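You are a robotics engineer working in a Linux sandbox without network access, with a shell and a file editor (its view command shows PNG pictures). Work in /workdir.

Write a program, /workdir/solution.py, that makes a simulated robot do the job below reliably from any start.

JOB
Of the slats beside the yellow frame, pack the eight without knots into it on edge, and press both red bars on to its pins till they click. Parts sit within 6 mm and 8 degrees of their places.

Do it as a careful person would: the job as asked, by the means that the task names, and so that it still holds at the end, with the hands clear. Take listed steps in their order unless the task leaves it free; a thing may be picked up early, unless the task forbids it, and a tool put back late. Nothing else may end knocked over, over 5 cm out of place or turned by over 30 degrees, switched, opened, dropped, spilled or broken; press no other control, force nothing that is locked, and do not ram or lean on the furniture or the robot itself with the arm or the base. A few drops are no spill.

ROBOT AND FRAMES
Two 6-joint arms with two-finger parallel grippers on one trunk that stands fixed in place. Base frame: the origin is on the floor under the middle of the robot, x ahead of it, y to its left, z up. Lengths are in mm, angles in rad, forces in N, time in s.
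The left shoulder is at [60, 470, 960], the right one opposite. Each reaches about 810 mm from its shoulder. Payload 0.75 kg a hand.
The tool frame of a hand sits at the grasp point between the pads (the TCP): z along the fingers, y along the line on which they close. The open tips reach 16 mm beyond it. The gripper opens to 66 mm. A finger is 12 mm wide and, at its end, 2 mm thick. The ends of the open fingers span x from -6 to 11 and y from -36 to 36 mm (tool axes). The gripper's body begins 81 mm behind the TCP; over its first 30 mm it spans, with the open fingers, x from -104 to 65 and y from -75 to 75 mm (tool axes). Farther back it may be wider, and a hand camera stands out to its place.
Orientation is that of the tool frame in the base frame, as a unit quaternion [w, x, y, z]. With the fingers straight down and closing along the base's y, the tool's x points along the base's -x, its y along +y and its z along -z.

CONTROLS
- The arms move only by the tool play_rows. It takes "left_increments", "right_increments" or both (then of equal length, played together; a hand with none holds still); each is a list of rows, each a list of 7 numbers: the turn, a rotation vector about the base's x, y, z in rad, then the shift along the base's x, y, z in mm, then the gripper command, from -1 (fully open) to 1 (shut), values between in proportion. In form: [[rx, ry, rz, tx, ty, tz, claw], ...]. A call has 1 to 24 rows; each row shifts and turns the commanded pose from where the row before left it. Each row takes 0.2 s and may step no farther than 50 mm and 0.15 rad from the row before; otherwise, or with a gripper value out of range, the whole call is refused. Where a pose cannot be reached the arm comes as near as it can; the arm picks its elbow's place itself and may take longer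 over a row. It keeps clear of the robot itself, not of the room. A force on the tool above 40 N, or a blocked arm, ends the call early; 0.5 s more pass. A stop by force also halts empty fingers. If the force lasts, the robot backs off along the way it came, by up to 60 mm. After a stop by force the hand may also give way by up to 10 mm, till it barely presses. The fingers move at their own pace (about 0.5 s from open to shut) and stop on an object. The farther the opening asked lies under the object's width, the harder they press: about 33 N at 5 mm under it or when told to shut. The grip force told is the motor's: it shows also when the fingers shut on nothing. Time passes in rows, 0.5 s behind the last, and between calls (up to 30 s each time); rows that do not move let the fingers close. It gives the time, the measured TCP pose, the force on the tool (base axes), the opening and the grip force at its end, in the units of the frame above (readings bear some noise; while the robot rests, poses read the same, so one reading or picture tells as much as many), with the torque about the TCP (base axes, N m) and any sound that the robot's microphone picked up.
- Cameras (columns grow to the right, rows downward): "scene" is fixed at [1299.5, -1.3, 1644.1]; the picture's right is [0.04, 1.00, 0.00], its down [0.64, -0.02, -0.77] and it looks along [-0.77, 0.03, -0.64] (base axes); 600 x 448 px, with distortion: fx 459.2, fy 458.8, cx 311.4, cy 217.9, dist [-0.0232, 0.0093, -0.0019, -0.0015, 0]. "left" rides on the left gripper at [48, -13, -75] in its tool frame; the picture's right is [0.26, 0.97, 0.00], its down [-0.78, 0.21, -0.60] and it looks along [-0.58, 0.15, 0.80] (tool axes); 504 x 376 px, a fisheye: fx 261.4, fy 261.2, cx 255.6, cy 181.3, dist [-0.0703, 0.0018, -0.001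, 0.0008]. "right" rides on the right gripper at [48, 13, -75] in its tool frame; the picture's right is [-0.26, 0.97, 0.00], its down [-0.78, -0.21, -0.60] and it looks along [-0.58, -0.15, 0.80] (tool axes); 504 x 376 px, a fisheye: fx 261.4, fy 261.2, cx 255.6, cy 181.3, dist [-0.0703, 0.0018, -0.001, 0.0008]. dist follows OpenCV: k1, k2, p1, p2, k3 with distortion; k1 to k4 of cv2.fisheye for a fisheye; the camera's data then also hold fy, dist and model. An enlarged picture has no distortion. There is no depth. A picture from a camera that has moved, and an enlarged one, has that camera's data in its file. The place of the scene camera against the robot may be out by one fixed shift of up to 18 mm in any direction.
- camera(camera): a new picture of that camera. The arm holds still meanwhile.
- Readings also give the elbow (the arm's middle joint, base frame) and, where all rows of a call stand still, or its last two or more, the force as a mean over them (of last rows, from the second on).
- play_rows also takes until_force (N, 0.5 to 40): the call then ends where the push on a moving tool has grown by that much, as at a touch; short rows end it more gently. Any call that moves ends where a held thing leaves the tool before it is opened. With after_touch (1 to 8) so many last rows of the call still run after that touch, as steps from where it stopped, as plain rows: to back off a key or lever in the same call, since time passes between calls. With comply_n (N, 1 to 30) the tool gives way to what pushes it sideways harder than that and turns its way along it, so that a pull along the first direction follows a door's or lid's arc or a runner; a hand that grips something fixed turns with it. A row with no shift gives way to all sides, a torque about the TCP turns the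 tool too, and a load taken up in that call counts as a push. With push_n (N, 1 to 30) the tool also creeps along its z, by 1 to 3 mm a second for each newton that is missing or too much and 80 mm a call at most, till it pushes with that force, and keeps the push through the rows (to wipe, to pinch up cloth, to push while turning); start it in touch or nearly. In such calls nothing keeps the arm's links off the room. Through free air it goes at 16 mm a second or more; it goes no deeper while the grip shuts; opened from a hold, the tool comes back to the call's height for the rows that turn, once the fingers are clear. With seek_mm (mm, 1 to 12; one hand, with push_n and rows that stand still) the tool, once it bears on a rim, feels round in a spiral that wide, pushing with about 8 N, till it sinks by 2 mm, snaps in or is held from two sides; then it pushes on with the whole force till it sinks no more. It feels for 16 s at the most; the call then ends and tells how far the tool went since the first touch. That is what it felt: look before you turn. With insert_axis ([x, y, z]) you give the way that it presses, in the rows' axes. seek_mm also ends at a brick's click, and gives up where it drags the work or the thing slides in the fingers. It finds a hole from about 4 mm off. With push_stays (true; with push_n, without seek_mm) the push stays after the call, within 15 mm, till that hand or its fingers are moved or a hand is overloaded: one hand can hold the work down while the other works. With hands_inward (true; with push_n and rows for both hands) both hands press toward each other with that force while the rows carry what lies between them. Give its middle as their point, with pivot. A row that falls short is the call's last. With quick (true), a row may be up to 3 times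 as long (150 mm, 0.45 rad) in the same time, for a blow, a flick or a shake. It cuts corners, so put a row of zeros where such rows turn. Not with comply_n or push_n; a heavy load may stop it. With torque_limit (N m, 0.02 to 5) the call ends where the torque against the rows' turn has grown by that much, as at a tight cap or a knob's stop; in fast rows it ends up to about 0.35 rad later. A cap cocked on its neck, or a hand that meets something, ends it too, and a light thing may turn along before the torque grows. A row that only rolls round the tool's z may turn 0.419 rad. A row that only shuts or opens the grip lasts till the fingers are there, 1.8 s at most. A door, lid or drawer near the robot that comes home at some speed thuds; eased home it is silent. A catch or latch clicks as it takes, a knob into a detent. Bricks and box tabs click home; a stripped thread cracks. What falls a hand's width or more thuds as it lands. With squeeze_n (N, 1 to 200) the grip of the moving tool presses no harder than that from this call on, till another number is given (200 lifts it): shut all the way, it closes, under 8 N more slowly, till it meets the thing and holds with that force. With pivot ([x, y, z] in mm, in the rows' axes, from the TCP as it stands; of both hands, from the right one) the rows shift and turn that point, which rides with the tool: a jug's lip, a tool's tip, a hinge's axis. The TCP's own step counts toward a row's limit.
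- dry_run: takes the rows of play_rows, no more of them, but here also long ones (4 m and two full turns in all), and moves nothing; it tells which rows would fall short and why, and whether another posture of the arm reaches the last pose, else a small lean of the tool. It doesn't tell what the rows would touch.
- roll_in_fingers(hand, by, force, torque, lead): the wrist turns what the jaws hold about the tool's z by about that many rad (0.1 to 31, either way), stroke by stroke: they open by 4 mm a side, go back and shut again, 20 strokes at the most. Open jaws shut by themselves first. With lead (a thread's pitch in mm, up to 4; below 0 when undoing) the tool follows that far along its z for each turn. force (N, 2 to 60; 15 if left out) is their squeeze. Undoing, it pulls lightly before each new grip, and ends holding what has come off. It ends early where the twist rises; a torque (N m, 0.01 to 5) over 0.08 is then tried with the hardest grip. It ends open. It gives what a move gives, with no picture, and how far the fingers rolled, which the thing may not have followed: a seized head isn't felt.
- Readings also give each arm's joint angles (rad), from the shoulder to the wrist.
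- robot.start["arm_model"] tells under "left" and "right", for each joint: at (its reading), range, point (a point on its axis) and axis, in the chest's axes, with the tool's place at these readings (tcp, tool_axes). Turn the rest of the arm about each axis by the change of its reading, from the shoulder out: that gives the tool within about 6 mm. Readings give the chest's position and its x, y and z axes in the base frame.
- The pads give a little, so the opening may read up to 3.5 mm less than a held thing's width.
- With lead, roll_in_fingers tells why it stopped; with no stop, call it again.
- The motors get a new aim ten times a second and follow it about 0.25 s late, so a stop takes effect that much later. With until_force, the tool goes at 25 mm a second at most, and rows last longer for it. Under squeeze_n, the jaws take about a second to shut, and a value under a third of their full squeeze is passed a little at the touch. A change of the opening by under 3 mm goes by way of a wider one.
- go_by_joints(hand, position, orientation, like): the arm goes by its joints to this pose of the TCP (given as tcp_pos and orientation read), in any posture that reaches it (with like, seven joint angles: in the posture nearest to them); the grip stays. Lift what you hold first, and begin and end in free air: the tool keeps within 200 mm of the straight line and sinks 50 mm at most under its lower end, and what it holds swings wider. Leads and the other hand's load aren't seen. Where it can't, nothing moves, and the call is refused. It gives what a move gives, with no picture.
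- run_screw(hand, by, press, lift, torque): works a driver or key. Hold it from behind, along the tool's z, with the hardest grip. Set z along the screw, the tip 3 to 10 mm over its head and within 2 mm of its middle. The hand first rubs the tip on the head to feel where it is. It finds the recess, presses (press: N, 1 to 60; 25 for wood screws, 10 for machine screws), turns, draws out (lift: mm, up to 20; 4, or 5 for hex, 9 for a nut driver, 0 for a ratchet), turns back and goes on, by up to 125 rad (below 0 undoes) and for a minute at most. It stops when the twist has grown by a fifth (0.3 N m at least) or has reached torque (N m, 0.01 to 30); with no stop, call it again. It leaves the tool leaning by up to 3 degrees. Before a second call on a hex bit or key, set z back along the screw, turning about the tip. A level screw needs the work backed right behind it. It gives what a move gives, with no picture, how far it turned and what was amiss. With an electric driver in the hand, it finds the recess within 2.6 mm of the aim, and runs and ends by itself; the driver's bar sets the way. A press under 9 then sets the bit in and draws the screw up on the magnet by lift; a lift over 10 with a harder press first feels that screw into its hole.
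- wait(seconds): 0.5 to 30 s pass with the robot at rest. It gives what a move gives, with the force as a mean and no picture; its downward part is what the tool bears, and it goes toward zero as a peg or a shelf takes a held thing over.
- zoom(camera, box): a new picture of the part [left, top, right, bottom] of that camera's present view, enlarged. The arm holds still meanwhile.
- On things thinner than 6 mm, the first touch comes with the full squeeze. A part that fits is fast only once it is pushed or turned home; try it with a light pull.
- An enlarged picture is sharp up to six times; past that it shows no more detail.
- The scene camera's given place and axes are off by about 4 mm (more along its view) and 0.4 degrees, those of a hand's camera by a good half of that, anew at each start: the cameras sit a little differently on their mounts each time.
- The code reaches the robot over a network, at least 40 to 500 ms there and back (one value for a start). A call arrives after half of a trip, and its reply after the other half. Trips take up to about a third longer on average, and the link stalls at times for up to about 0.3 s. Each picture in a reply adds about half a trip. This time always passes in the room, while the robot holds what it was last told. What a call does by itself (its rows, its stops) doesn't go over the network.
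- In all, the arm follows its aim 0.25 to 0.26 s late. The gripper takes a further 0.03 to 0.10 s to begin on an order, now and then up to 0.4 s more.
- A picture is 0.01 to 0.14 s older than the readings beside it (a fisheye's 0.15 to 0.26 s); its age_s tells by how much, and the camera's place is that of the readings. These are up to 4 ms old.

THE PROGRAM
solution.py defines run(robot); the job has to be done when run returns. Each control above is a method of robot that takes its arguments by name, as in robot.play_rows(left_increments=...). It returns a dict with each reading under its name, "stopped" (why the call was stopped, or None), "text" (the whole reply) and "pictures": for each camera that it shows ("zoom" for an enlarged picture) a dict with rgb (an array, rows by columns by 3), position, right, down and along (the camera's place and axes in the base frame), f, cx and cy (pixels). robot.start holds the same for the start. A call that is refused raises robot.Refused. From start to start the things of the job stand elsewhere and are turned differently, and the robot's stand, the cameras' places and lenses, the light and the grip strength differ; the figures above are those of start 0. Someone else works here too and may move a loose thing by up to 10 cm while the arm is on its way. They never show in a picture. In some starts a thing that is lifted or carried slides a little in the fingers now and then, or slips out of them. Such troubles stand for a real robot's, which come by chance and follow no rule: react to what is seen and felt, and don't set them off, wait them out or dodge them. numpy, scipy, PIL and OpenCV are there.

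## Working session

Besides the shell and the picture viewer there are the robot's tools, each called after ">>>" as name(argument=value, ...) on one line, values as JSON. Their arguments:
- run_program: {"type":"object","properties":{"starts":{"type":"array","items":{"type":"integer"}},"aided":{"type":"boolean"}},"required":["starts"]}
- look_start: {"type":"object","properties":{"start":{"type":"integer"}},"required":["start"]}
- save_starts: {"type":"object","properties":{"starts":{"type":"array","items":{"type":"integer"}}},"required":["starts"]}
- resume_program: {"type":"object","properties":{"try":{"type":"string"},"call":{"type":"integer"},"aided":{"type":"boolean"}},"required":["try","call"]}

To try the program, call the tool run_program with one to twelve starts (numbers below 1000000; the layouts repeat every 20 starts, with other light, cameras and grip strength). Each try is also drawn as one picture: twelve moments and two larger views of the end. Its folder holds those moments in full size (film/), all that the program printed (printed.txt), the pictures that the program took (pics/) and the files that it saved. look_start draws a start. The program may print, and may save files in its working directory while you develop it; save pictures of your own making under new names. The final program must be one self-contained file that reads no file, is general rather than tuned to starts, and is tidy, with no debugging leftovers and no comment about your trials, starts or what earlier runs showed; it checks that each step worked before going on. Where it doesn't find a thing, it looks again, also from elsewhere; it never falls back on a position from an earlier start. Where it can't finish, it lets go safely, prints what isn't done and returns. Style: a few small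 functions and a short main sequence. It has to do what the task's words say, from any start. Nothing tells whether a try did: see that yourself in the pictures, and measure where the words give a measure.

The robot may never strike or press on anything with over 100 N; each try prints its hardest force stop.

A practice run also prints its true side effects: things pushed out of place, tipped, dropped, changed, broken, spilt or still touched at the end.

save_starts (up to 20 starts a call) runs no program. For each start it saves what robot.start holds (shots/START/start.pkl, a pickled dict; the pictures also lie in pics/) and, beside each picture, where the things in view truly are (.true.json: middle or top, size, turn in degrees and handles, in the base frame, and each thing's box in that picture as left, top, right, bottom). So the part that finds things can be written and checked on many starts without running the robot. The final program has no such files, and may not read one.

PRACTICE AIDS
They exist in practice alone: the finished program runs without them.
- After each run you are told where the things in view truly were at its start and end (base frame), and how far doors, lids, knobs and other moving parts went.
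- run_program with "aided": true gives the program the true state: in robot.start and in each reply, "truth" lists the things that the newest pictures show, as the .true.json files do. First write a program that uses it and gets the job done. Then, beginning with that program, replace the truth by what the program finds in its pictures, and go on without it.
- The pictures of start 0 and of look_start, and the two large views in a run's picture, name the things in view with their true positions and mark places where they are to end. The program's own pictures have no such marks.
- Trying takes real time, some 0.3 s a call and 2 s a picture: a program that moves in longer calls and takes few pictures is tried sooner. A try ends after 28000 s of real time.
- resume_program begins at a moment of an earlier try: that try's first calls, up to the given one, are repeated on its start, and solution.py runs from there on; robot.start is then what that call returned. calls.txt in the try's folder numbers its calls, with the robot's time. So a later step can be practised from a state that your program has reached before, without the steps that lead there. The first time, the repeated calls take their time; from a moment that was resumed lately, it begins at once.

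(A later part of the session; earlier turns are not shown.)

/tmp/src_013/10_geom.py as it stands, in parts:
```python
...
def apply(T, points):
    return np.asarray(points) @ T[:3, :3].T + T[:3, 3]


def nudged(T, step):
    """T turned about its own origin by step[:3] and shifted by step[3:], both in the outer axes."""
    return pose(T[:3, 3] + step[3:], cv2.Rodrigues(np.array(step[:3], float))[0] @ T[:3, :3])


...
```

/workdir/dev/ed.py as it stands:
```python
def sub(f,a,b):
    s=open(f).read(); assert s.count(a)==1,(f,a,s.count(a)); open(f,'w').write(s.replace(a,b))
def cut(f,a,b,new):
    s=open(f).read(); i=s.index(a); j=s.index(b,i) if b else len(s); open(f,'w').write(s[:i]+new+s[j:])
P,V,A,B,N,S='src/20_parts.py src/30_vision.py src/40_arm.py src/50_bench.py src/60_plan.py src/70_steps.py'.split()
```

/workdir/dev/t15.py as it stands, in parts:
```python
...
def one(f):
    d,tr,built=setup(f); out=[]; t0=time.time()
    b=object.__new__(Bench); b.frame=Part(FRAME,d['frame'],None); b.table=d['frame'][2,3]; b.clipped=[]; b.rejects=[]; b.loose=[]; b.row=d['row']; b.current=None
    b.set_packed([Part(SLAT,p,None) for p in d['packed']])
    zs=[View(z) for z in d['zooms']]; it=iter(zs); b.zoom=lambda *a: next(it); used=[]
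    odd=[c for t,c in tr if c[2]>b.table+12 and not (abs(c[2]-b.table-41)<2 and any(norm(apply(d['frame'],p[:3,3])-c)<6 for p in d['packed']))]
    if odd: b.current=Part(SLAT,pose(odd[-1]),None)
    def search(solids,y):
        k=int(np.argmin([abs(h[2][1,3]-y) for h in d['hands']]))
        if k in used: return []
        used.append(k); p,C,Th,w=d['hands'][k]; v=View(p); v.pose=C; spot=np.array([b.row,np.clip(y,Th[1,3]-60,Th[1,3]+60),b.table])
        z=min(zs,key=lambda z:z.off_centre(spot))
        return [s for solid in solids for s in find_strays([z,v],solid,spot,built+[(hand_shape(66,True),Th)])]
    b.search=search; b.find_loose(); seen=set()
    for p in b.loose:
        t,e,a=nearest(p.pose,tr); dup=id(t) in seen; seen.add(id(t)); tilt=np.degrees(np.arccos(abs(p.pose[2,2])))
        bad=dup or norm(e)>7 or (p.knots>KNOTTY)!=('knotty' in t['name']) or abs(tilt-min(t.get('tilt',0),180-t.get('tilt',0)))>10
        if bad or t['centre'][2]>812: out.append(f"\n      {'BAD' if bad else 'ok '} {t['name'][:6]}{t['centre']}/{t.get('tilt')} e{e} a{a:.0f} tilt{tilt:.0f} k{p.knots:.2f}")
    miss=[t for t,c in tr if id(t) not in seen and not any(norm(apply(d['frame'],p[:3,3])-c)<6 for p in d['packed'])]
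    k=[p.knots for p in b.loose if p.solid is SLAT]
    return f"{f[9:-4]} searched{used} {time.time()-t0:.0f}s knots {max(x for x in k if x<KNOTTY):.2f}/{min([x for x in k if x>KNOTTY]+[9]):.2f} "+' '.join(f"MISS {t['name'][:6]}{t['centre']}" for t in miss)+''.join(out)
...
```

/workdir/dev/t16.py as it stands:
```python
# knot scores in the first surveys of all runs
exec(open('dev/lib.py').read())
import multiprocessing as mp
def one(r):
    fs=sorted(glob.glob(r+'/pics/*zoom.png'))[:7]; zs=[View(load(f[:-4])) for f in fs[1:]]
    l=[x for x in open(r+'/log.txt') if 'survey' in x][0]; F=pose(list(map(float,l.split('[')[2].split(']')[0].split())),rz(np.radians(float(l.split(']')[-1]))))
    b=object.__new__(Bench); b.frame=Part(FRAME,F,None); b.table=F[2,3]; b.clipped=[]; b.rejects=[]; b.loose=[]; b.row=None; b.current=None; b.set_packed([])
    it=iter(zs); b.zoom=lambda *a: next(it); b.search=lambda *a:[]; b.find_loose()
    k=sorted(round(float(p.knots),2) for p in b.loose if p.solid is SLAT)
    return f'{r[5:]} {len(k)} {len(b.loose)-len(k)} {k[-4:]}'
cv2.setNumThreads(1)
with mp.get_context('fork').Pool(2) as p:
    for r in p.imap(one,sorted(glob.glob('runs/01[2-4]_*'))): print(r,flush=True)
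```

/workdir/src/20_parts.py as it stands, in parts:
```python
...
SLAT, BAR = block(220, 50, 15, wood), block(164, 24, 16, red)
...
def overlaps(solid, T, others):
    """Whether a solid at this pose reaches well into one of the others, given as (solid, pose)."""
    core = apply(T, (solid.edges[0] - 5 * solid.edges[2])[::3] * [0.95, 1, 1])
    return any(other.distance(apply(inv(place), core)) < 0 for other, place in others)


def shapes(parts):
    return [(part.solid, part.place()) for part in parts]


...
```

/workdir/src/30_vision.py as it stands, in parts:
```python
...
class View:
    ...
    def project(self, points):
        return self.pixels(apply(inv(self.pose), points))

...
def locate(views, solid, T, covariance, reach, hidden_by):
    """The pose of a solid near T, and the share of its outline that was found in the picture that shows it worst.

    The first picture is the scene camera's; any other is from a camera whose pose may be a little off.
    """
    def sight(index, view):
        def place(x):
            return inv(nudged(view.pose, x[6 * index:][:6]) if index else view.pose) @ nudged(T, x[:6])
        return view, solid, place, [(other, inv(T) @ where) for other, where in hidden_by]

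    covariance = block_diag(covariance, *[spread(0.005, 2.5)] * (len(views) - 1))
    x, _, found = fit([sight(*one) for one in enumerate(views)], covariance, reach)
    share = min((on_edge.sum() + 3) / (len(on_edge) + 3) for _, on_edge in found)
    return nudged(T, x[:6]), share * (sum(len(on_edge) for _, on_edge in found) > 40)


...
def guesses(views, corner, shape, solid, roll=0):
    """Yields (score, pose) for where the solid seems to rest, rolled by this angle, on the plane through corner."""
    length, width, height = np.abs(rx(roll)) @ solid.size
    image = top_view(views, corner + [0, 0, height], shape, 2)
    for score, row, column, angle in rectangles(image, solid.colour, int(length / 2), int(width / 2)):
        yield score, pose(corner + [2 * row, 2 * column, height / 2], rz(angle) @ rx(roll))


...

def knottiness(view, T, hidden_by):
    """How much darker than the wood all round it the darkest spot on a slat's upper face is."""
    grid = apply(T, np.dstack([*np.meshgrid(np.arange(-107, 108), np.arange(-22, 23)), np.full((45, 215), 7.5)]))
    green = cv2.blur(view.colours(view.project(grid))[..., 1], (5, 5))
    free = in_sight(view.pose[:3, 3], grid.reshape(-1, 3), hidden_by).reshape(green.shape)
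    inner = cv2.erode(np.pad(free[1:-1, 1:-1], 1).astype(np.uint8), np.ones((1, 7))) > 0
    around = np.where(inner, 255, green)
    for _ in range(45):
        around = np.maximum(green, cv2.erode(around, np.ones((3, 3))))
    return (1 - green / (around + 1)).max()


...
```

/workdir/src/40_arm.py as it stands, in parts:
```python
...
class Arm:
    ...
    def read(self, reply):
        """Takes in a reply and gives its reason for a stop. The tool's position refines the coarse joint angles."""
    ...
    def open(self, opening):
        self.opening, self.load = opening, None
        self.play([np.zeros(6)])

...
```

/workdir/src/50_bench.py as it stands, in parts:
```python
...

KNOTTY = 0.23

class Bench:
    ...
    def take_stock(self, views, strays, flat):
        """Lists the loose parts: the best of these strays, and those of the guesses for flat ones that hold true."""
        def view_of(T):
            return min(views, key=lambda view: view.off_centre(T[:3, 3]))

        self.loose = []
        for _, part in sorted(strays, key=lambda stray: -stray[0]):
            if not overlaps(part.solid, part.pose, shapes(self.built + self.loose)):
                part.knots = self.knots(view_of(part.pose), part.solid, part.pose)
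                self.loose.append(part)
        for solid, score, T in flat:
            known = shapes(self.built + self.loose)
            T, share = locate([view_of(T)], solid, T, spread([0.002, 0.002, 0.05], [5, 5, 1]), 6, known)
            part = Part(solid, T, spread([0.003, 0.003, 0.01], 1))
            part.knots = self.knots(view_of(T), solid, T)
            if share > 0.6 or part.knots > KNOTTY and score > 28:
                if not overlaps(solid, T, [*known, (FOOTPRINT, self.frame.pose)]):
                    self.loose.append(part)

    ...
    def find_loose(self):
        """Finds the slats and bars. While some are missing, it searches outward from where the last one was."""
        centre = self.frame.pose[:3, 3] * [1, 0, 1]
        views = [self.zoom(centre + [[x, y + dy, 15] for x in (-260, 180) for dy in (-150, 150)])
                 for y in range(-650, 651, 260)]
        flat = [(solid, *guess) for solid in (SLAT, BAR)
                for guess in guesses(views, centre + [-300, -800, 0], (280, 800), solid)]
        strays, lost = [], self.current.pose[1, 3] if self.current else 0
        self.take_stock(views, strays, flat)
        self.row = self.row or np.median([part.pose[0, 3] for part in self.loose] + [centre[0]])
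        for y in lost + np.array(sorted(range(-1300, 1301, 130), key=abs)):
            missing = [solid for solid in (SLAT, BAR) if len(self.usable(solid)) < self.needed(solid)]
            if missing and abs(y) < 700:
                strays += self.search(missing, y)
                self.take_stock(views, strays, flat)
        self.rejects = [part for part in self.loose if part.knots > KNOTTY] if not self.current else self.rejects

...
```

```bash
cd /workdir && python - <<'E'
exec(open('dev/ed.py').read())
sub(B,'KNOTTY = 0.23','KNOTTY = 0.2')
sub(V,'''    share = min((on_edge.sum() + 3) / (len(on_edge) + 3) for _, on_edge in found)
    return nudged(T, x[:6]), share * (sum(len(on_edge) for _, on_edge in found) > 40)
''','''    share = min((on_edge.sum() + 3) / (len(on_edge) + 3) for _, on_edge in found)
    return nudged(T, x[:6]), share * min(1, len(found[-1][1]) / (0.35 * solid.size[0]))
''')
sub(V,'The first picture is the scene camera\'s; any other is from a camera whose pose may be a little off.','The first picture is the scene camera\'s. A second is from a hand, whose pose may be a little off.')
sub(V,'''def knottiness(''','''def look_alike(view, one, other):
    """Whether two parts of a kind cover the same place in a picture."""
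    ends, others = (view.project(apply(part.pose, [[-80, 0, 0], [80, 0, 0]])) for part in (one, other))
    apart = min(norm(ends - others, axis=1).max(), norm(ends - others[::-1], axis=1).max())
    return one.solid is other.solid and apart < 0.1 * norm(ends[1] - ends[0])


def knottiness(''')
sub(B,'''            if not overlaps(part.solid, part.pose, shapes(self.built + self.loose)):
''','''            if not (overlaps(part.solid, part.pose, shapes(self.built + self.loose))
                    or any(look_alike(self.scene, part, other) for other in self.loose)):
''')
sub(B,'if share > 0.6 or part.knots > KNOTTY and score > 28:','if share > (0.4 if part.knots > KNOTTY else 0.6):')
sub(B,'for solid, score, T in flat:','for solid, T in flat:')
sub(B,'''[(solid, *guess) for solid in (SLAT, BAR)
                for guess in guesses(''','''[(solid, T) for solid in (SLAT, BAR)
                for _, T in guesses(''')
E
sed -i 's/b.rejects=\[\]; b.loose=\[\]; b.row=d/b.scene=View(d["scene"]); b.rejects=[]; b.loose=[]; b.row=d/' dev/t15.py
cat > /tmp/t.py <<'E'
s=open('dev/t16.py').read()
s=s.replace("def one(r):","""_loc=locate; SH=[]
def locate(*a):
    T,sh=_loc(*a); SH.append((T,sh,a[1])); return T,sh
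def one(r):
    SH.clear()""").replace("{k[-4:]}'","{k[-3:]} '+'shares in: '+str([(round(float(sh),2),'k' if p.knots>KNOTTY else 'b' if so is BAR else '') for T,sh,so in sorted(SH,key=lambda s:s[1]) for p in b.loose if p.pose is T][:3])+' out: '+str([(round(float(sh),2),T[:2,3].round()) for T,sh,so in sorted(SH,key=lambda s:-s[1]) if not any(p.pose is T for p in b.loose)][:2])")
exec(s)
E
timeout 560 python /tmp/t.py
```

```text
012_start1 10 2 [0.06, 0.35, 0.4] shares in: [(0.51, 'k'), (0.58, 'k'), (0.75, '')] out: [(0.47, array([243., 477.])), (0.42, array([ 240., -471.]))]
012_start10 10 2 [0.07, 0.37, 0.42] shares in: [(0.53, 'k'), (0.59, 'k'), (0.89, '')] out: [(0.27, array([ 752., -370.])), (0.07, array([ 376., -402.]))]
012_start11 10 2 [0.07, 0.36, 0.43] shares in: [(0.58, 'k'), (0.69, 'k'), (0.93, '')] out: [(0.24, array([338.,  26.])), (0.17, array([327., 424.]))]
012_start12 10 2 [0.07, 0.37, 0.42] shares in: [(0.53, 'k'), (0.58, 'k'), (0.72, '')] out: [(0.48, array([231., 247.])), (0.46, array([232., 424.]))]
012_start3 10 2 [0.1, 0.37, 0.42] shares in: [(0.58, 'k'), (0.69, 'k'), (0.9, '')] out: [(0.45, array([ 515., -561.])), (0.08, array([ 685., -413.]))]
012_start4 10 2 [0.07, 0.36, 0.43] shares in: [(0.51, 'k'), (0.57, 'k'), (0.72, '')] out: [(0.16, array([147., 698.])), (0.12, array([ 536., -403.]))]
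012_start7 10 2 [0.07, 0.36, 0.4] shares in: [(0.57, 'k'), (0.58, 'k'), (0.92, '')] out: [(0.46, array([ 501., -473.])), (0.09, array([ 303., -703.]))]
012_start8 10 2 [0.07, 0.35, 0.38] shares in: [(0.61, 'k'), (0.74, 'k'), (0.78, 'b')] out: [(0.44, array([368., 631.])), (0.12, array([ 592., -402.]))]
013_start0 10 2 [0.07, 0.37, 0.41] shares in: [(0.53, 'k'), (0.56, 'k'), (0.82, '')] out: [(0.08, array([ 304., -164.])), (0.06, array([ 231., -696.]))]
013_start10 10 2 [0.07, 0.37, 0.42] shares in: [(0.53, 'k'), (0.59, 'k'), (0.89, '')] out: [(0.27, array([ 752., -370.])), (0.07, array([ 376., -402.]))]
013_start11 10 2 [0.07, 0.36, 0.43] shares in: [(0.58, 'k'), (0.69, 'k'), (0.93, '')] out: [(0.24, array([338.,  26.])), (0.17, array([327., 424.]))]
013_start12 10 2 [0.07, 0.37, 0.42] shares in: [(0.53, 'k'), (0.58, 'k'), (0.72, '')] out: [(0.48, array([231., 247.])), (0.46, array([232., 424.]))]
013_start2 10 2 [0.07, 0.35, 0.39] shares in: [(0.58, 'k'), (0.58, 'k'), (0.92, '')] out: [(0.34, array([652., 691.])), (0.14, array([395., 606.]))]
013_start6 10 2 [0.08, 0.36, 0.42] shares in: [(0.58, 'k'), (0.58, 'k'), (0.94, '')] out: [(0.52, array([ 474., -456.])), (0.12, array([ 275., -697.]))]
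013_start7 10 2 [0.07, 0.36, 0.4] shares in: [(0.57, 'k'), (0.57, 'k'), (0.92, '')] out: [(0.46, array([ 501., -473.])), (0.11, array([ 303., -701.]))]
013_start9 10 2 [0.07, 0.36, 0.41] shares in: [(0.56, 'k'), (0.57, 'k'), (0.93, '')] out: [(0.07, array([ 633., -353.]))]
014_start21 10 2 [0.07, 0.36, 0.42] shares in: [(0.52, 'k'), (0.57, 'k'), (0.64, '')] out: []
014_start23 10 2 [0.1, 0.36, 0.42] shares in: [(0.56, 'k'), (0.73, 'k'), (0.98, '')] out: [(0.38, array([230., 258.])), (0.29, array([732., 686.]))]
014_start24 10 2 [0.07, 0.34, 0.41] shares in: [(0.58, 'k'), (0.68, 'k'), (0.83, '')] out: [(0.11, array([ 541., -398.]))]
014_start25 10 2 [0.07, 0.36, 0.39] shares in: [(0.6, 'k'), (0.74, 'k'), (0.85, '')] out: [(0.55, array([476., 621.])), (0.41, array([ 332., -179.]))]
014_start28 10 2 [0.07, 0.35, 0.42] shares in: [(0.43, 'k'), (0.57, 'k'), (0.7, '')] out: [(0.23, array([ 180., -633.])), (0.05, array([ 328., -631.]))]
014_start33 10 2 [0.07, 0.35, 0.38] shares in: [(0.54, 'k'), (0.64, 'k'), (0.67, '')] out: [(0.42, array([741., 638.])), (0.4, array([325., 691.]))]
014_start34 10 2 [0.07, 0.37, 0.41] shares in: [(0.56, 'k'), (0.58, 'k'), (0.7, '')] out: [(0.4, array([777., 683.])), (0.14, array([ 704., -383.]))]
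014_start36 10 2 [0.08, 0.37, 0.43] shares in: [(0.58, 'k'), (0.63, 'k'), (0.96, '')] out: []
014_start37 10 2 [0.07, 0.37, 0.42] shares in: [(0.55, 'k'), (0.69, ''), (0.79, 'k')] out: [(0.47, array([232.,  76.])), (0.42, array([ 231., -470.]))]
014_start39 12 2 [0.42, 1.0, 1.0] shares in: [(0.51, 'k'), (0.57, 'k'), (0.58, 'k')] out: [(0.49, array([326.,  -6.])), (0.42, array([ 322., -517.]))]
```

```bash
cd /workdir && wc -l src/*.py && cat src/10_geom.py src/20_parts.py src/30_vision.py
```

```text
   59 src/10_geom.py
  119 src/20_parts.py
  229 src/30_vision.py
  210 src/40_arm.py
  173 src/50_bench.py
  124 src/60_plan.py
  249 src/70_steps.py
 1163 total
import functools
import itertools

import cv2
import numpy as np
from numpy.linalg import inv, norm
from scipy.linalg import block_diag
from scipy.spatial.transform import Rotation


# ---------------------------------------------------------------- poses (4 x 4 matrices, mm and rad)

def rx(a):
    return np.array([[1, 0, 0], [0, np.cos(a), -np.sin(a)], [0, np.sin(a), np.cos(a)]])


def ry(a):
    return np.array([[np.cos(a), 0, np.sin(a)], [0, 1, 0], [-np.sin(a), 0, np.cos(a)]])


def rz(a):
    return np.array([[np.cos(a), -np.sin(a), 0], [np.sin(a), np.cos(a), 0], [0, 0, 1]])


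def pose(position=(0, 0, 0), axes=np.eye(3)):
    T = np.zeros((*np.broadcast_shapes(np.shape(position)[:-1], np.shape(axes)[:-2]), 4, 4))
    T[..., :3, :3], T[..., :3, 3], T[..., 3, 3] = axes, position, 1
    return T


def apply(T, points):
    return np.asarray(points) @ T[:3, :3].T + T[:3, 3]


def nudged(T, step):
    """T turned about its own origin by step[:3] and shifted by step[3:], both in the outer axes."""
    return pose(T[:3, 3] + step[3:], cv2.Rodrigues(np.array(step[:3], float))[0] @ T[:3, :3])


def shifted(T, shift):
    return pose(shift) @ T


def step_between(A, B):
    return np.r_[Rotation.from_matrix(B[:3, :3] @ A[:3, :3].T).as_rotvec(), B[:3, 3] - A[:3, 3]]


def heading(T):
    return np.arctan2(T[1, 0], T[0, 0])


def spread(turn, shift):
    """A covariance for step_between() from standard deviations, one number or three for each half."""
    return np.diag(np.r_[np.broadcast_to(turn, 3), np.broadcast_to(shift, 3)] ** 2.0)


class Trouble(Exception):
    """A step did not work."""


# ---------------------------------------------------------------- the parts

def yellow(rgb):
    return np.clip(((rgb[..., :2].min(-1) - rgb[..., 2]) / (rgb.sum(-1) + 30) - 0.09) / 0.05, 0, 1)


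def red(rgb):
    return np.clip(((rgb[..., 0] - rgb[..., 1:].max(-1)) / (rgb.sum(-1) + 30) - 0.14) / 0.08, 0, 1)


def wood(rgb):
    warm = (rgb[..., 0] - rgb[..., 2] + np.clip(rgb[..., 0] - 225, 0, 20)) / (rgb.sum(-1) + 30)
    return np.clip(warm / 0.03, 0, 1) * np.clip((rgb[..., 0] - 60) / 30, 0, 1) * (1 - yellow(rgb)) * (1 - red(rgb))


class Solid:
    """A part made of boxes, with its colour and with points along its edges."""

    def __init__(self, boxes, colour):
        self.boxes, self.colour = np.sort(np.array(boxes, float), axis=1), colour
        self.size = np.ptp(self.boxes.reshape(-1, 3), axis=0)
        self.corners = np.array([c for box in self.boxes for c in itertools.product(*box.T)])
        rows = []
        for box, axis, u, v in itertools.product(self.boxes, range(3), (0, 1), (0, 1)):
            along, a, b = np.roll(np.eye(3), -axis, axis=0)
            count = max(1, int(np.ptp(box @ along) / 3.5))
            for t in (np.arange(count) + 0.5) / count:
                point = (box[0] + t * (box[1] - box[0])) * along + box[u] * a + box[v] * b
                rows.append([point, along, (2 * u - 1) * a + (2 * v - 1) * b])
        self.edges = np.array(rows).transpose(1, 0, 2)

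    def hit(self, eye, points, until=np.inf):
        """Which rays from the eye through these points meet the solid (before until, 1 being the point)."""
        t = (self.boxes[None] - eye) / (points - eye + 1e-9)[:, None, None]
        enter, leave = t.min(2).max(-1), t.max(2).min(-1)
        return ((enter < leave) & (leave > 0) & (enter < until)).any(1)

    def distance(self, points):
        """How near these points come to the solid; below zero where one is inside."""
        beyond = np.maximum(self.boxes[:, 0] - points[:, None], points[:, None] - self.boxes[:, 1])
        return (norm(np.maximum(beyond, 0), axis=-1) + np.minimum(beyond.max(-1), 0)).min()

    def outline(self, eye):
        """Points of the outline as seen from the eye, its direction there and its outward normal."""
        points, along, outward = self.edges
        normal = np.cross(points - eye, along)
        normal *= (np.sign((normal * outward).sum(1)) / (norm(normal, axis=1) + 1e-9))[:, None]
        keep = ~self.hit(eye, points + 1.2 * normal) & self.hit(eye, points - 0.3 * normal)
        return points[keep], along[keep], normal[keep]


def block(length, width, height, colour):
    half = np.array([length, width, height]) / 2
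    return Solid([[-half, half]], colour)


# Slats and bars have their origin in the middle. The frame has it on the table, with x along the packed slats.
SLAT, BAR = block(220, 50, 15, wood), block(164, 24, 16, red)
BED, GAP, POST_TOP, PIN_TOP, PIN_X = 15, 124, 66, 80, 68
FRAME = Solid([box for s in (1, -1) for box in (
    [[s * 56.5, -78, 0], [s * 80, 78, BED]],
    [[-114, s * 38, 0], [114, s * 62, 5]],
    [[s * 114, -62, 0], [s * 117, 62, 29.5]],
    [[58.3, s * 62.2, BED], [77.7, s * 78, POST_TOP]],
    [[-58.3, s * 62.2, BED], [-77.7, s * 78, POST_TOP]])], yellow)
PINS = Solid([[[x - 4, y - 4, POST_TOP], [x + 4, y + 4, PIN_TOP]] for x in (-PIN_X, PIN_X) for y in (-70, 70)], None)
FOOTPRINT = Solid([[[-117, -62, -20], [117, 62, 40]], [[-80, -78, -20], [80, 78, 40]]], None)


@functools.cache
def hand_shape(opening, fingers_only=False):
    """The room that a hand takes up, in its tool frame: body, camera, block, and the fingers as stepped wedges."""
    boxes = [] if fingers_only else [[[-35, -75, -112], [35, 75, -81]], [[-35, -45, -200], [35, 45, -112]],
                                     [[35, -36, -115], [68, 36, -72]], [[-104, -22, -140], [-35, 22, -98]]]
    for side, back in itertools.product((1, -1), np.arange(0, 90, 10)):
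        wide, thick = min(7 + 0.36 * back, 32), min(3 + 0.3 * back, 25)
        boxes.append([[-wide, side * opening / 2, 16 - back], [wide, side * (opening / 2 + thick), 6 - back]])
    return Solid(boxes, None)


def clearance(solid, T, other, place):
    """The distance between two solids at these poses."""
    between = inv(place) @ T
    return min(other.distance(apply(between, solid.edges[0][::3])),
               solid.distance(apply(inv(between), other.edges[0][::3])))


def overlaps(solid, T, others):
    """Whether a solid at this pose reaches well into one of the others, given as (solid, pose)."""
    core = apply(T, (solid.edges[0] - 5 * solid.edges[2])[::3] * [0.95, 1, 1])
    return any(other.distance(apply(inv(place), core)) < 0 for other, place in others)


def shapes(parts):
    return [(part.solid, part.place()) for part in parts]


class Part:
    """A solid with its pose and the doubt in it: in the room, or in the frame of what holds it."""

    def __init__(self, solid, T, doubt, holder=None):
        self.solid, self.pose, self.doubt, self.holder, self.knots = solid, T, doubt, holder, 0

    def place(self, trial={}):
        T = nudged(self.pose, trial[self]) if self in trial else self.pose
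        return self.holder.place(trial) @ T if self.holder else T

    def corners(self):
        return apply(self.place(), self.solid.corners)

    def correct(self, step):
        self.pose = nudged(self.pose, step)

    def drift(self):
        """The doubt that is added before each look: a part slides between the pads or on what bears it."""
        if self.holder and not isinstance(self.holder, Part):
            return spread([0.002, 0.04, 0.002], [2, 0.1, 2])
        return spread([0.0005, 0.0005, 0.02], [2, 2, 0.1])

# ---------------------------------------------------------------- pictures

CONTRAST = np.array([[0.15, 0.15, 0.15], [0.6, 0, -0.6], [0.35, -0.7, 0.35]]).T


class View:
    """A picture with its camera's data."""

    def __init__(self, picture):
        self.data, self.rgb = picture, picture["rgb"].astype(np.float32)
        axes = np.array([picture["right"], picture["down"], picture["along"]], float).T
        self.pose = pose(picture["position"], Rotation.from_matrix(axes).as_matrix())

    def pixels(self, points):
        """Where points, given in the camera's frame, show."""
        d, k = self.data, self.data.get("dist")
        if d.get("model") == "fisheye":
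            r = norm(points[..., :2], axis=-1, keepdims=True) + 1e-9
            t = np.arctan2(r, points[..., 2:])
            xy = points[..., :2] / r * t * np.polyval([*k[::-1], 1], t * t)
        else:
            xy = points[..., :2] / np.maximum(points[..., 2:], 1)
            if k is not None:
                q = np.minimum((xy * xy).sum(-1, keepdims=True), 2)
                xy = xy * (1 + k[0] * q + k[1] * q * q + 2 * (xy @ [k[3], k[2]])[..., None]) + q * [k[3], k[2]]
        return xy * [d["f"], d.get("fy", d["f"])] + [d["cx"], d["cy"]]

    def project(self, points):
        return self.pixels(apply(inv(self.pose), points))

    def colours(self, uv):
        uv = uv.astype(np.float32)
        return cv2.remap(self.rgb, uv[..., 0], uv[..., 1], cv2.INTER_LINEAR)

    def shows(self, uv, margin=0):
        return ((uv > margin) & (uv < np.array(self.rgb.shape[1::-1]) - 1 - margin)).all(-1)

    def off_centre(self, points):
        uv = self.project(points)
        return np.where(self.shows(uv), norm(uv / self.rgb.shape[1::-1] - 0.5, axis=-1), np.inf)


def in_sight(eye, points, hidden_by):
    """Which points none of these solids, given as (solid, pose), hides from the eye."""
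    free = np.ones(len(points), bool)
    for solid, place in hidden_by:
        free &= ~solid.hit(apply(inv(place), eye), apply(inv(place), points), 1)
    return free


def match_outline(view, solid, T, reach, hidden_by):
    """Looks for the outline of a solid, expected at T in the camera's frame, up to reach pixels to both sides.

    Gives the outline's points that are in sight, the picture's normals there and the edge found for each (or nan).
    """
    eye = inv(T)[:3, 3]
    points, along, normal = solid.outline(eye)
    uv = view.pixels(apply(T, points))
    keep = view.shows(uv, 4)
    keep &= in_sight(eye, points + 2 * normal, hidden_by) & in_sight(eye, points - 2 * normal, hidden_by)
    points, along, normal, uv = points[keep], along[keep], normal[keep], uv[keep]
    if not len(points):
        return points, uv, uv
    tangent = view.pixels(apply(T, points + along)) - uv
    tangent /= norm(tangent, axis=1, keepdims=True) + 1e-9
    across = tangent[:, ::-1] * [1, -1]
    across *= np.sign(((view.pixels(apply(T, points + normal)) - uv) * across).sum(1, keepdims=True))
    steps = np.arange(-reach - 3, reach + 3.1, 0.5)
    line = uv[:, None] + steps[:, None] * across[:, None]
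    rgb = sum(view.colours(line + s * tangent[:, None]) for s in (-1.5, 0, 1.5)) / 3
    slope = norm((rgb[:, 8:-4] - rgb[:, 4:-8]) @ CONTRAST, axis=-1)
    inside, outside = solid.colour(rgb[:, :-12]), solid.colour(rgb[:, 12:])
    peak = (slope >= np.roll(slope, 1, 1)) & (slope >= np.roll(slope, -1, 1))
    valid = (rgb[:, 12:].max(-1) > 8) & peak
    score = valid * np.minimum(slope, 40) * inside * (1 - 0.6 * outside) * np.exp(-0.5 * (steps[6:-6] / reach) ** 2)
    row, best = np.arange(len(uv)), score[:, 1:-1].argmax(1) + 1
    a, b, c = (slope[row, best + i] for i in (-1, 0, 1))
    offset = steps[6:-6][best] + 0.25 * np.clip((c - a) / (2 * b - a - c + 1e-6), -1, 1)
    offset[score[row, best] < 2] = np.nan
    clear = view.colours(uv[None] - 2 * across[None])[0].max(-1) > 60
    keep = clear | np.isfinite(offset)
    return points[keep], across[keep], (uv + offset[:, None] * across)[keep]


def fit(sights, covariance, reach):
    """Finds the unknowns x (expected: zero) that lay the outlines of solids on the edges in pictures.

    A sight is (view, solid, place, hidden_by): place(x) is the solid's pose in the camera's frame, hidden_by lists
    (solid, pose in the first one's frame). Gives x, its covariance and, for each sight, the outline's points in
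    sight and which of them lie on an edge.
    """
    x, prior = np.zeros(len(covariance)), inv(covariance)
    probes = np.diag(np.sqrt(np.diag(covariance))) * 0.01
    for reach in np.geomspace(reach, 2.5, int(3 + 2.5 * np.log(reach / 2.5))):
        rows, found = [], []
        for view, solid, place, hidden_by in sights:
            points, across, edge = match_outline(view, solid, place(x), reach, hidden_by)
            errors = [((edge - view.pixels(apply(place(x + p), points))) * across).sum(1) for p in (0, *probes)]
            rows.append(np.c_[errors[0], (errors[0] - errors[1:]).T / np.diag(probes)])
            found.append((points, np.abs(errors[0]) < 1.3))
        rows = np.vstack(rows)
        rows = rows[np.isfinite(rows[:, 0])]
        error, jacobian, dx = rows[:, 0], rows[:, 1:], 0 * x
        for _ in range(6):
            weight = 1 / (1 + ((error - jacobian @ dx) / (reach / 5)) ** 2) / (1 + reach / 2) ** 2
            information = jacobian.T @ (jacobian * weight[:, None]) + prior
            dx = np.linalg.solve(information, jacobian.T @ (weight * error) - prior @ x)
        x = x + dx
    return x, inv(information), found


def borne_out(solid, found, strictly):
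    """Whether enough of a solid's outline lies on edges; strictly, also in each picture and at its two ends."""
    points, on_edge = (np.concatenate(column) for column in zip(*found))
    groups = [on_edge, on_edge[np.abs(points[:, 0]) > solid.size[0] / 2 - 1], *(some for _, some in found)]
    enough = [group.sum() > 0.45 * len(group) - 6 for group in groups]
    return len(on_edge) > 40 and all(enough) if strictly else enough[0]


def locate(views, solid, T, covariance, reach, hidden_by):
    """The pose of a solid near T, and the share of its outline that was found in the picture that shows it worst.

    The first picture is the scene camera's. A second is from a hand, whose pose may be a little off.
    """
    def sight(index, view):
        def place(x):
            return inv(nudged(view.pose, x[6 * index:][:6]) if index else view.pose) @ nudged(T, x[:6])
        return view, solid, place, [(other, inv(T) @ where) for other, where in hidden_by]

    covariance = block_diag(covariance, *[spread(0.005, 2.5)] * (len(views) - 1))
    x, _, found = fit([sight(*one) for one in enumerate(views)], covariance, reach)
    share = min((on_edge.sum() + 3) / (len(on_edge) + 3) for _, on_edge in found)
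    return nudged(T, x[:6]), share * min(1, len(found[-1][1]) / (0.35 * solid.size[0]))


# ---------------------------------------------------------------- top views

def top_view(views, origin, shape, cell):
    """The level plane through origin, x down the rows and y along them, each cell from the view that centres it."""
    grid = origin + cell * np.dstack([*np.indices(shape), np.zeros(shape)])
    off = np.array([view.off_centre(grid) for view in views])
    images = [view.colours(view.project(grid)) for view in views]
    return np.choose(off.argmin(0)[..., None], images) * np.isfinite(off.min(0))[..., None]


def rectangles(image, colour, length, width):
    """Yields (score, row, column, angle) for places where a rectangle of this colour and size (cells) has edges."""
    height, across = image.shape[:2]
    side = int(np.hypot(height, across))
    layers = np.dstack([cv2.GaussianBlur(image, (0, 0), 0.7) @ CONTRAST, colour(image)]).astype(np.float32)
    best, angles = np.zeros((height, across), np.float32), np.zeros((height, across))
    for angle in np.arange(-90, 90, 1.5):
        turn = cv2.getRotationMatrix2D((across / 2, height / 2), -angle, 1)
        turn[:, 2] += (side - across) / 2, (side - height) / 2
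        turned = cv2.warpAffine(layers, turn, (side, side))
        along, over = (np.minimum(sum(np.abs(cv2.Sobel(turned[..., i], -1, *d, scale=0.25)) for i in range(3)), 25)
                       for d in ((1, 0), (0, 1)))
        sides, ends = cv2.blur(along, (2, length)), cv2.blur(over, (width, 2))
        edges = np.abs(np.roll(sides, width // 2, 1) * np.roll(sides, -(width // 2), 1)) ** 0.5 \
            + np.abs(np.roll(ends, length // 2, 0) * np.roll(ends, -(length // 2), 0)) ** 0.5
        inner = (width - 6, length - 6)
        score = (edges - 3 * cv2.blur(along, inner)) * np.clip(cv2.blur(turned[..., 3], inner) * 2.5 - 1.5, 0, 1)
        score = cv2.warpAffine(score, turn, (across, height), flags=cv2.WARP_INVERSE_MAP | cv2.INTER_LINEAR)
        angles[score > best] = np.radians(angle)
        best = np.maximum(best, score)
    while best.max() > 5:
        row, column = np.unravel_index(best.argmax(), best.shape)
        yield best[row, column], row, column, angles[row, column]
        box = cv2.boxPoints(((float(column), float(row)), (1.6 * width, 1.6 * length), -np.degrees(angles[row, column])))
        cv2.fillConvexPoly(best, box.astype(np.int32), 0)


def guesses(views, corner, shape, solid, roll=0):
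    """Yields (score, pose) for where the solid seems to rest, rolled by this angle, on the plane through corner."""
    length, width, height = np.abs(rx(roll)) @ solid.size
    image = top_view(views, corner + [0, 0, height], shape, 2)
    for score, row, column, angle in rectangles(image, solid.colour, int(length / 2), int(width / 2)):
        yield score, pose(corner + [2 * row, 2 * column, height / 2], rz(angle) @ rx(roll))


def find_strays(views, solid, spot, hidden_by):
    """Yields (share, part) for parts near the spot, flat, tilted or on edge, on the table or on something else."""
    for view, height, roll in itertools.product(views, (0, 15, POST_TOP), (0, np.pi / 2)):
        for score, T in itertools.islice(guesses([view], spot + [-190, -190, height], (200, 190), solid, roll), 4):
            for tilt in (0, 0.4, -0.4)[:3 if height == 0 and not roll else 1] if score > 12 else ():
                start = shifted(T, [0, 0, 20 * abs(tilt)]) @ pose(axes=rx(tilt))
                found, share = locate(views, solid, start, spread([0.06, 0.06, 0.05], [5, 5, 6]), 10, hidden_by)
                if share > 0.6 and apply(found, solid.corners)[:, 2].min() > spot[2] - 5:
                    yield share - 0.1 * abs(tilt), Part(solid, found, spread([0.1, 0.1, 0.02], 3))


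def look_alike(view, one, other):
    """Whether two parts of a kind cover the same place in a picture."""
    ends, others = (view.project(apply(part.pose, [[-80, 0, 0], [80, 0, 0]])) for part in (one, other))
    apart = min(norm(ends - others, axis=1).max(), norm(ends - others[::-1], axis=1).max())
    return one.solid is other.solid and apart < 0.1 * norm(ends[1] - ends[0])


def knottiness(view, T, hidden_by):
    """How much darker than the wood all round it the darkest spot on a slat's upper face is."""
    grid = apply(T, np.dstack([*np.meshgrid(np.arange(-107, 108), np.arange(-22, 23)), np.full((45, 215), 7.5)]))
    green = cv2.blur(view.colours(view.project(grid))[..., 1], (5, 5))
    free = in_sight(view.pose[:3, 3], grid.reshape(-1, 3), hidden_by).reshape(green.shape)
    inner = cv2.erode(np.pad(free[1:-1, 1:-1], 1).astype(np.uint8), np.ones((1, 7))) > 0
    around = np.where(inner, 255, green)
    for _ in range(45):
        around = np.maximum(green, cv2.erode(around, np.ones((3, 3))))
    return (1 - green / (around + 1)).max()


def find_frame(view, table, inside):
    """The frame's rough pose in a whole picture of the scene camera: where its outline has yellow inside only."""
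    origin, cell = np.array([150, -500, table + 10]), 4
    mask = yellow(top_view([view], origin, (150, 250), cell))
    row, column = np.unravel_index(cv2.blur(mask, (45, 55), borderType=cv2.BORDER_CONSTANT).argmax(), mask.shape)
    centre = origin + [cell * row, cell * column, -10]
    shifts = np.array(list(itertools.product(range(-100, 101, 4), range(-60, 61, 4), [0])))[:, None]
    options = []
    for angle in np.radians(np.arange(-90, 90, 4)):
        T = pose(centre, rz(angle))
        eye = apply(inv(T), view.pose[:3, 3])
        points, _, normal = FRAME.outline(eye)
        some = np.flatnonzero(in_sight(eye, points - 3 * normal, inside))[::3]
        inner, outer = (yellow(view.colours(view.project(apply(T, (points + s * normal)[some]) + shifts))) for s in (-3, 4))
        score = (inner - outer).mean(1)
        options.append((score.max(), angle, *shifts[score.argmax(), 0]))
    _, angle, *shift = max(options)
    return pose(centre + shift, rz(angle))
```

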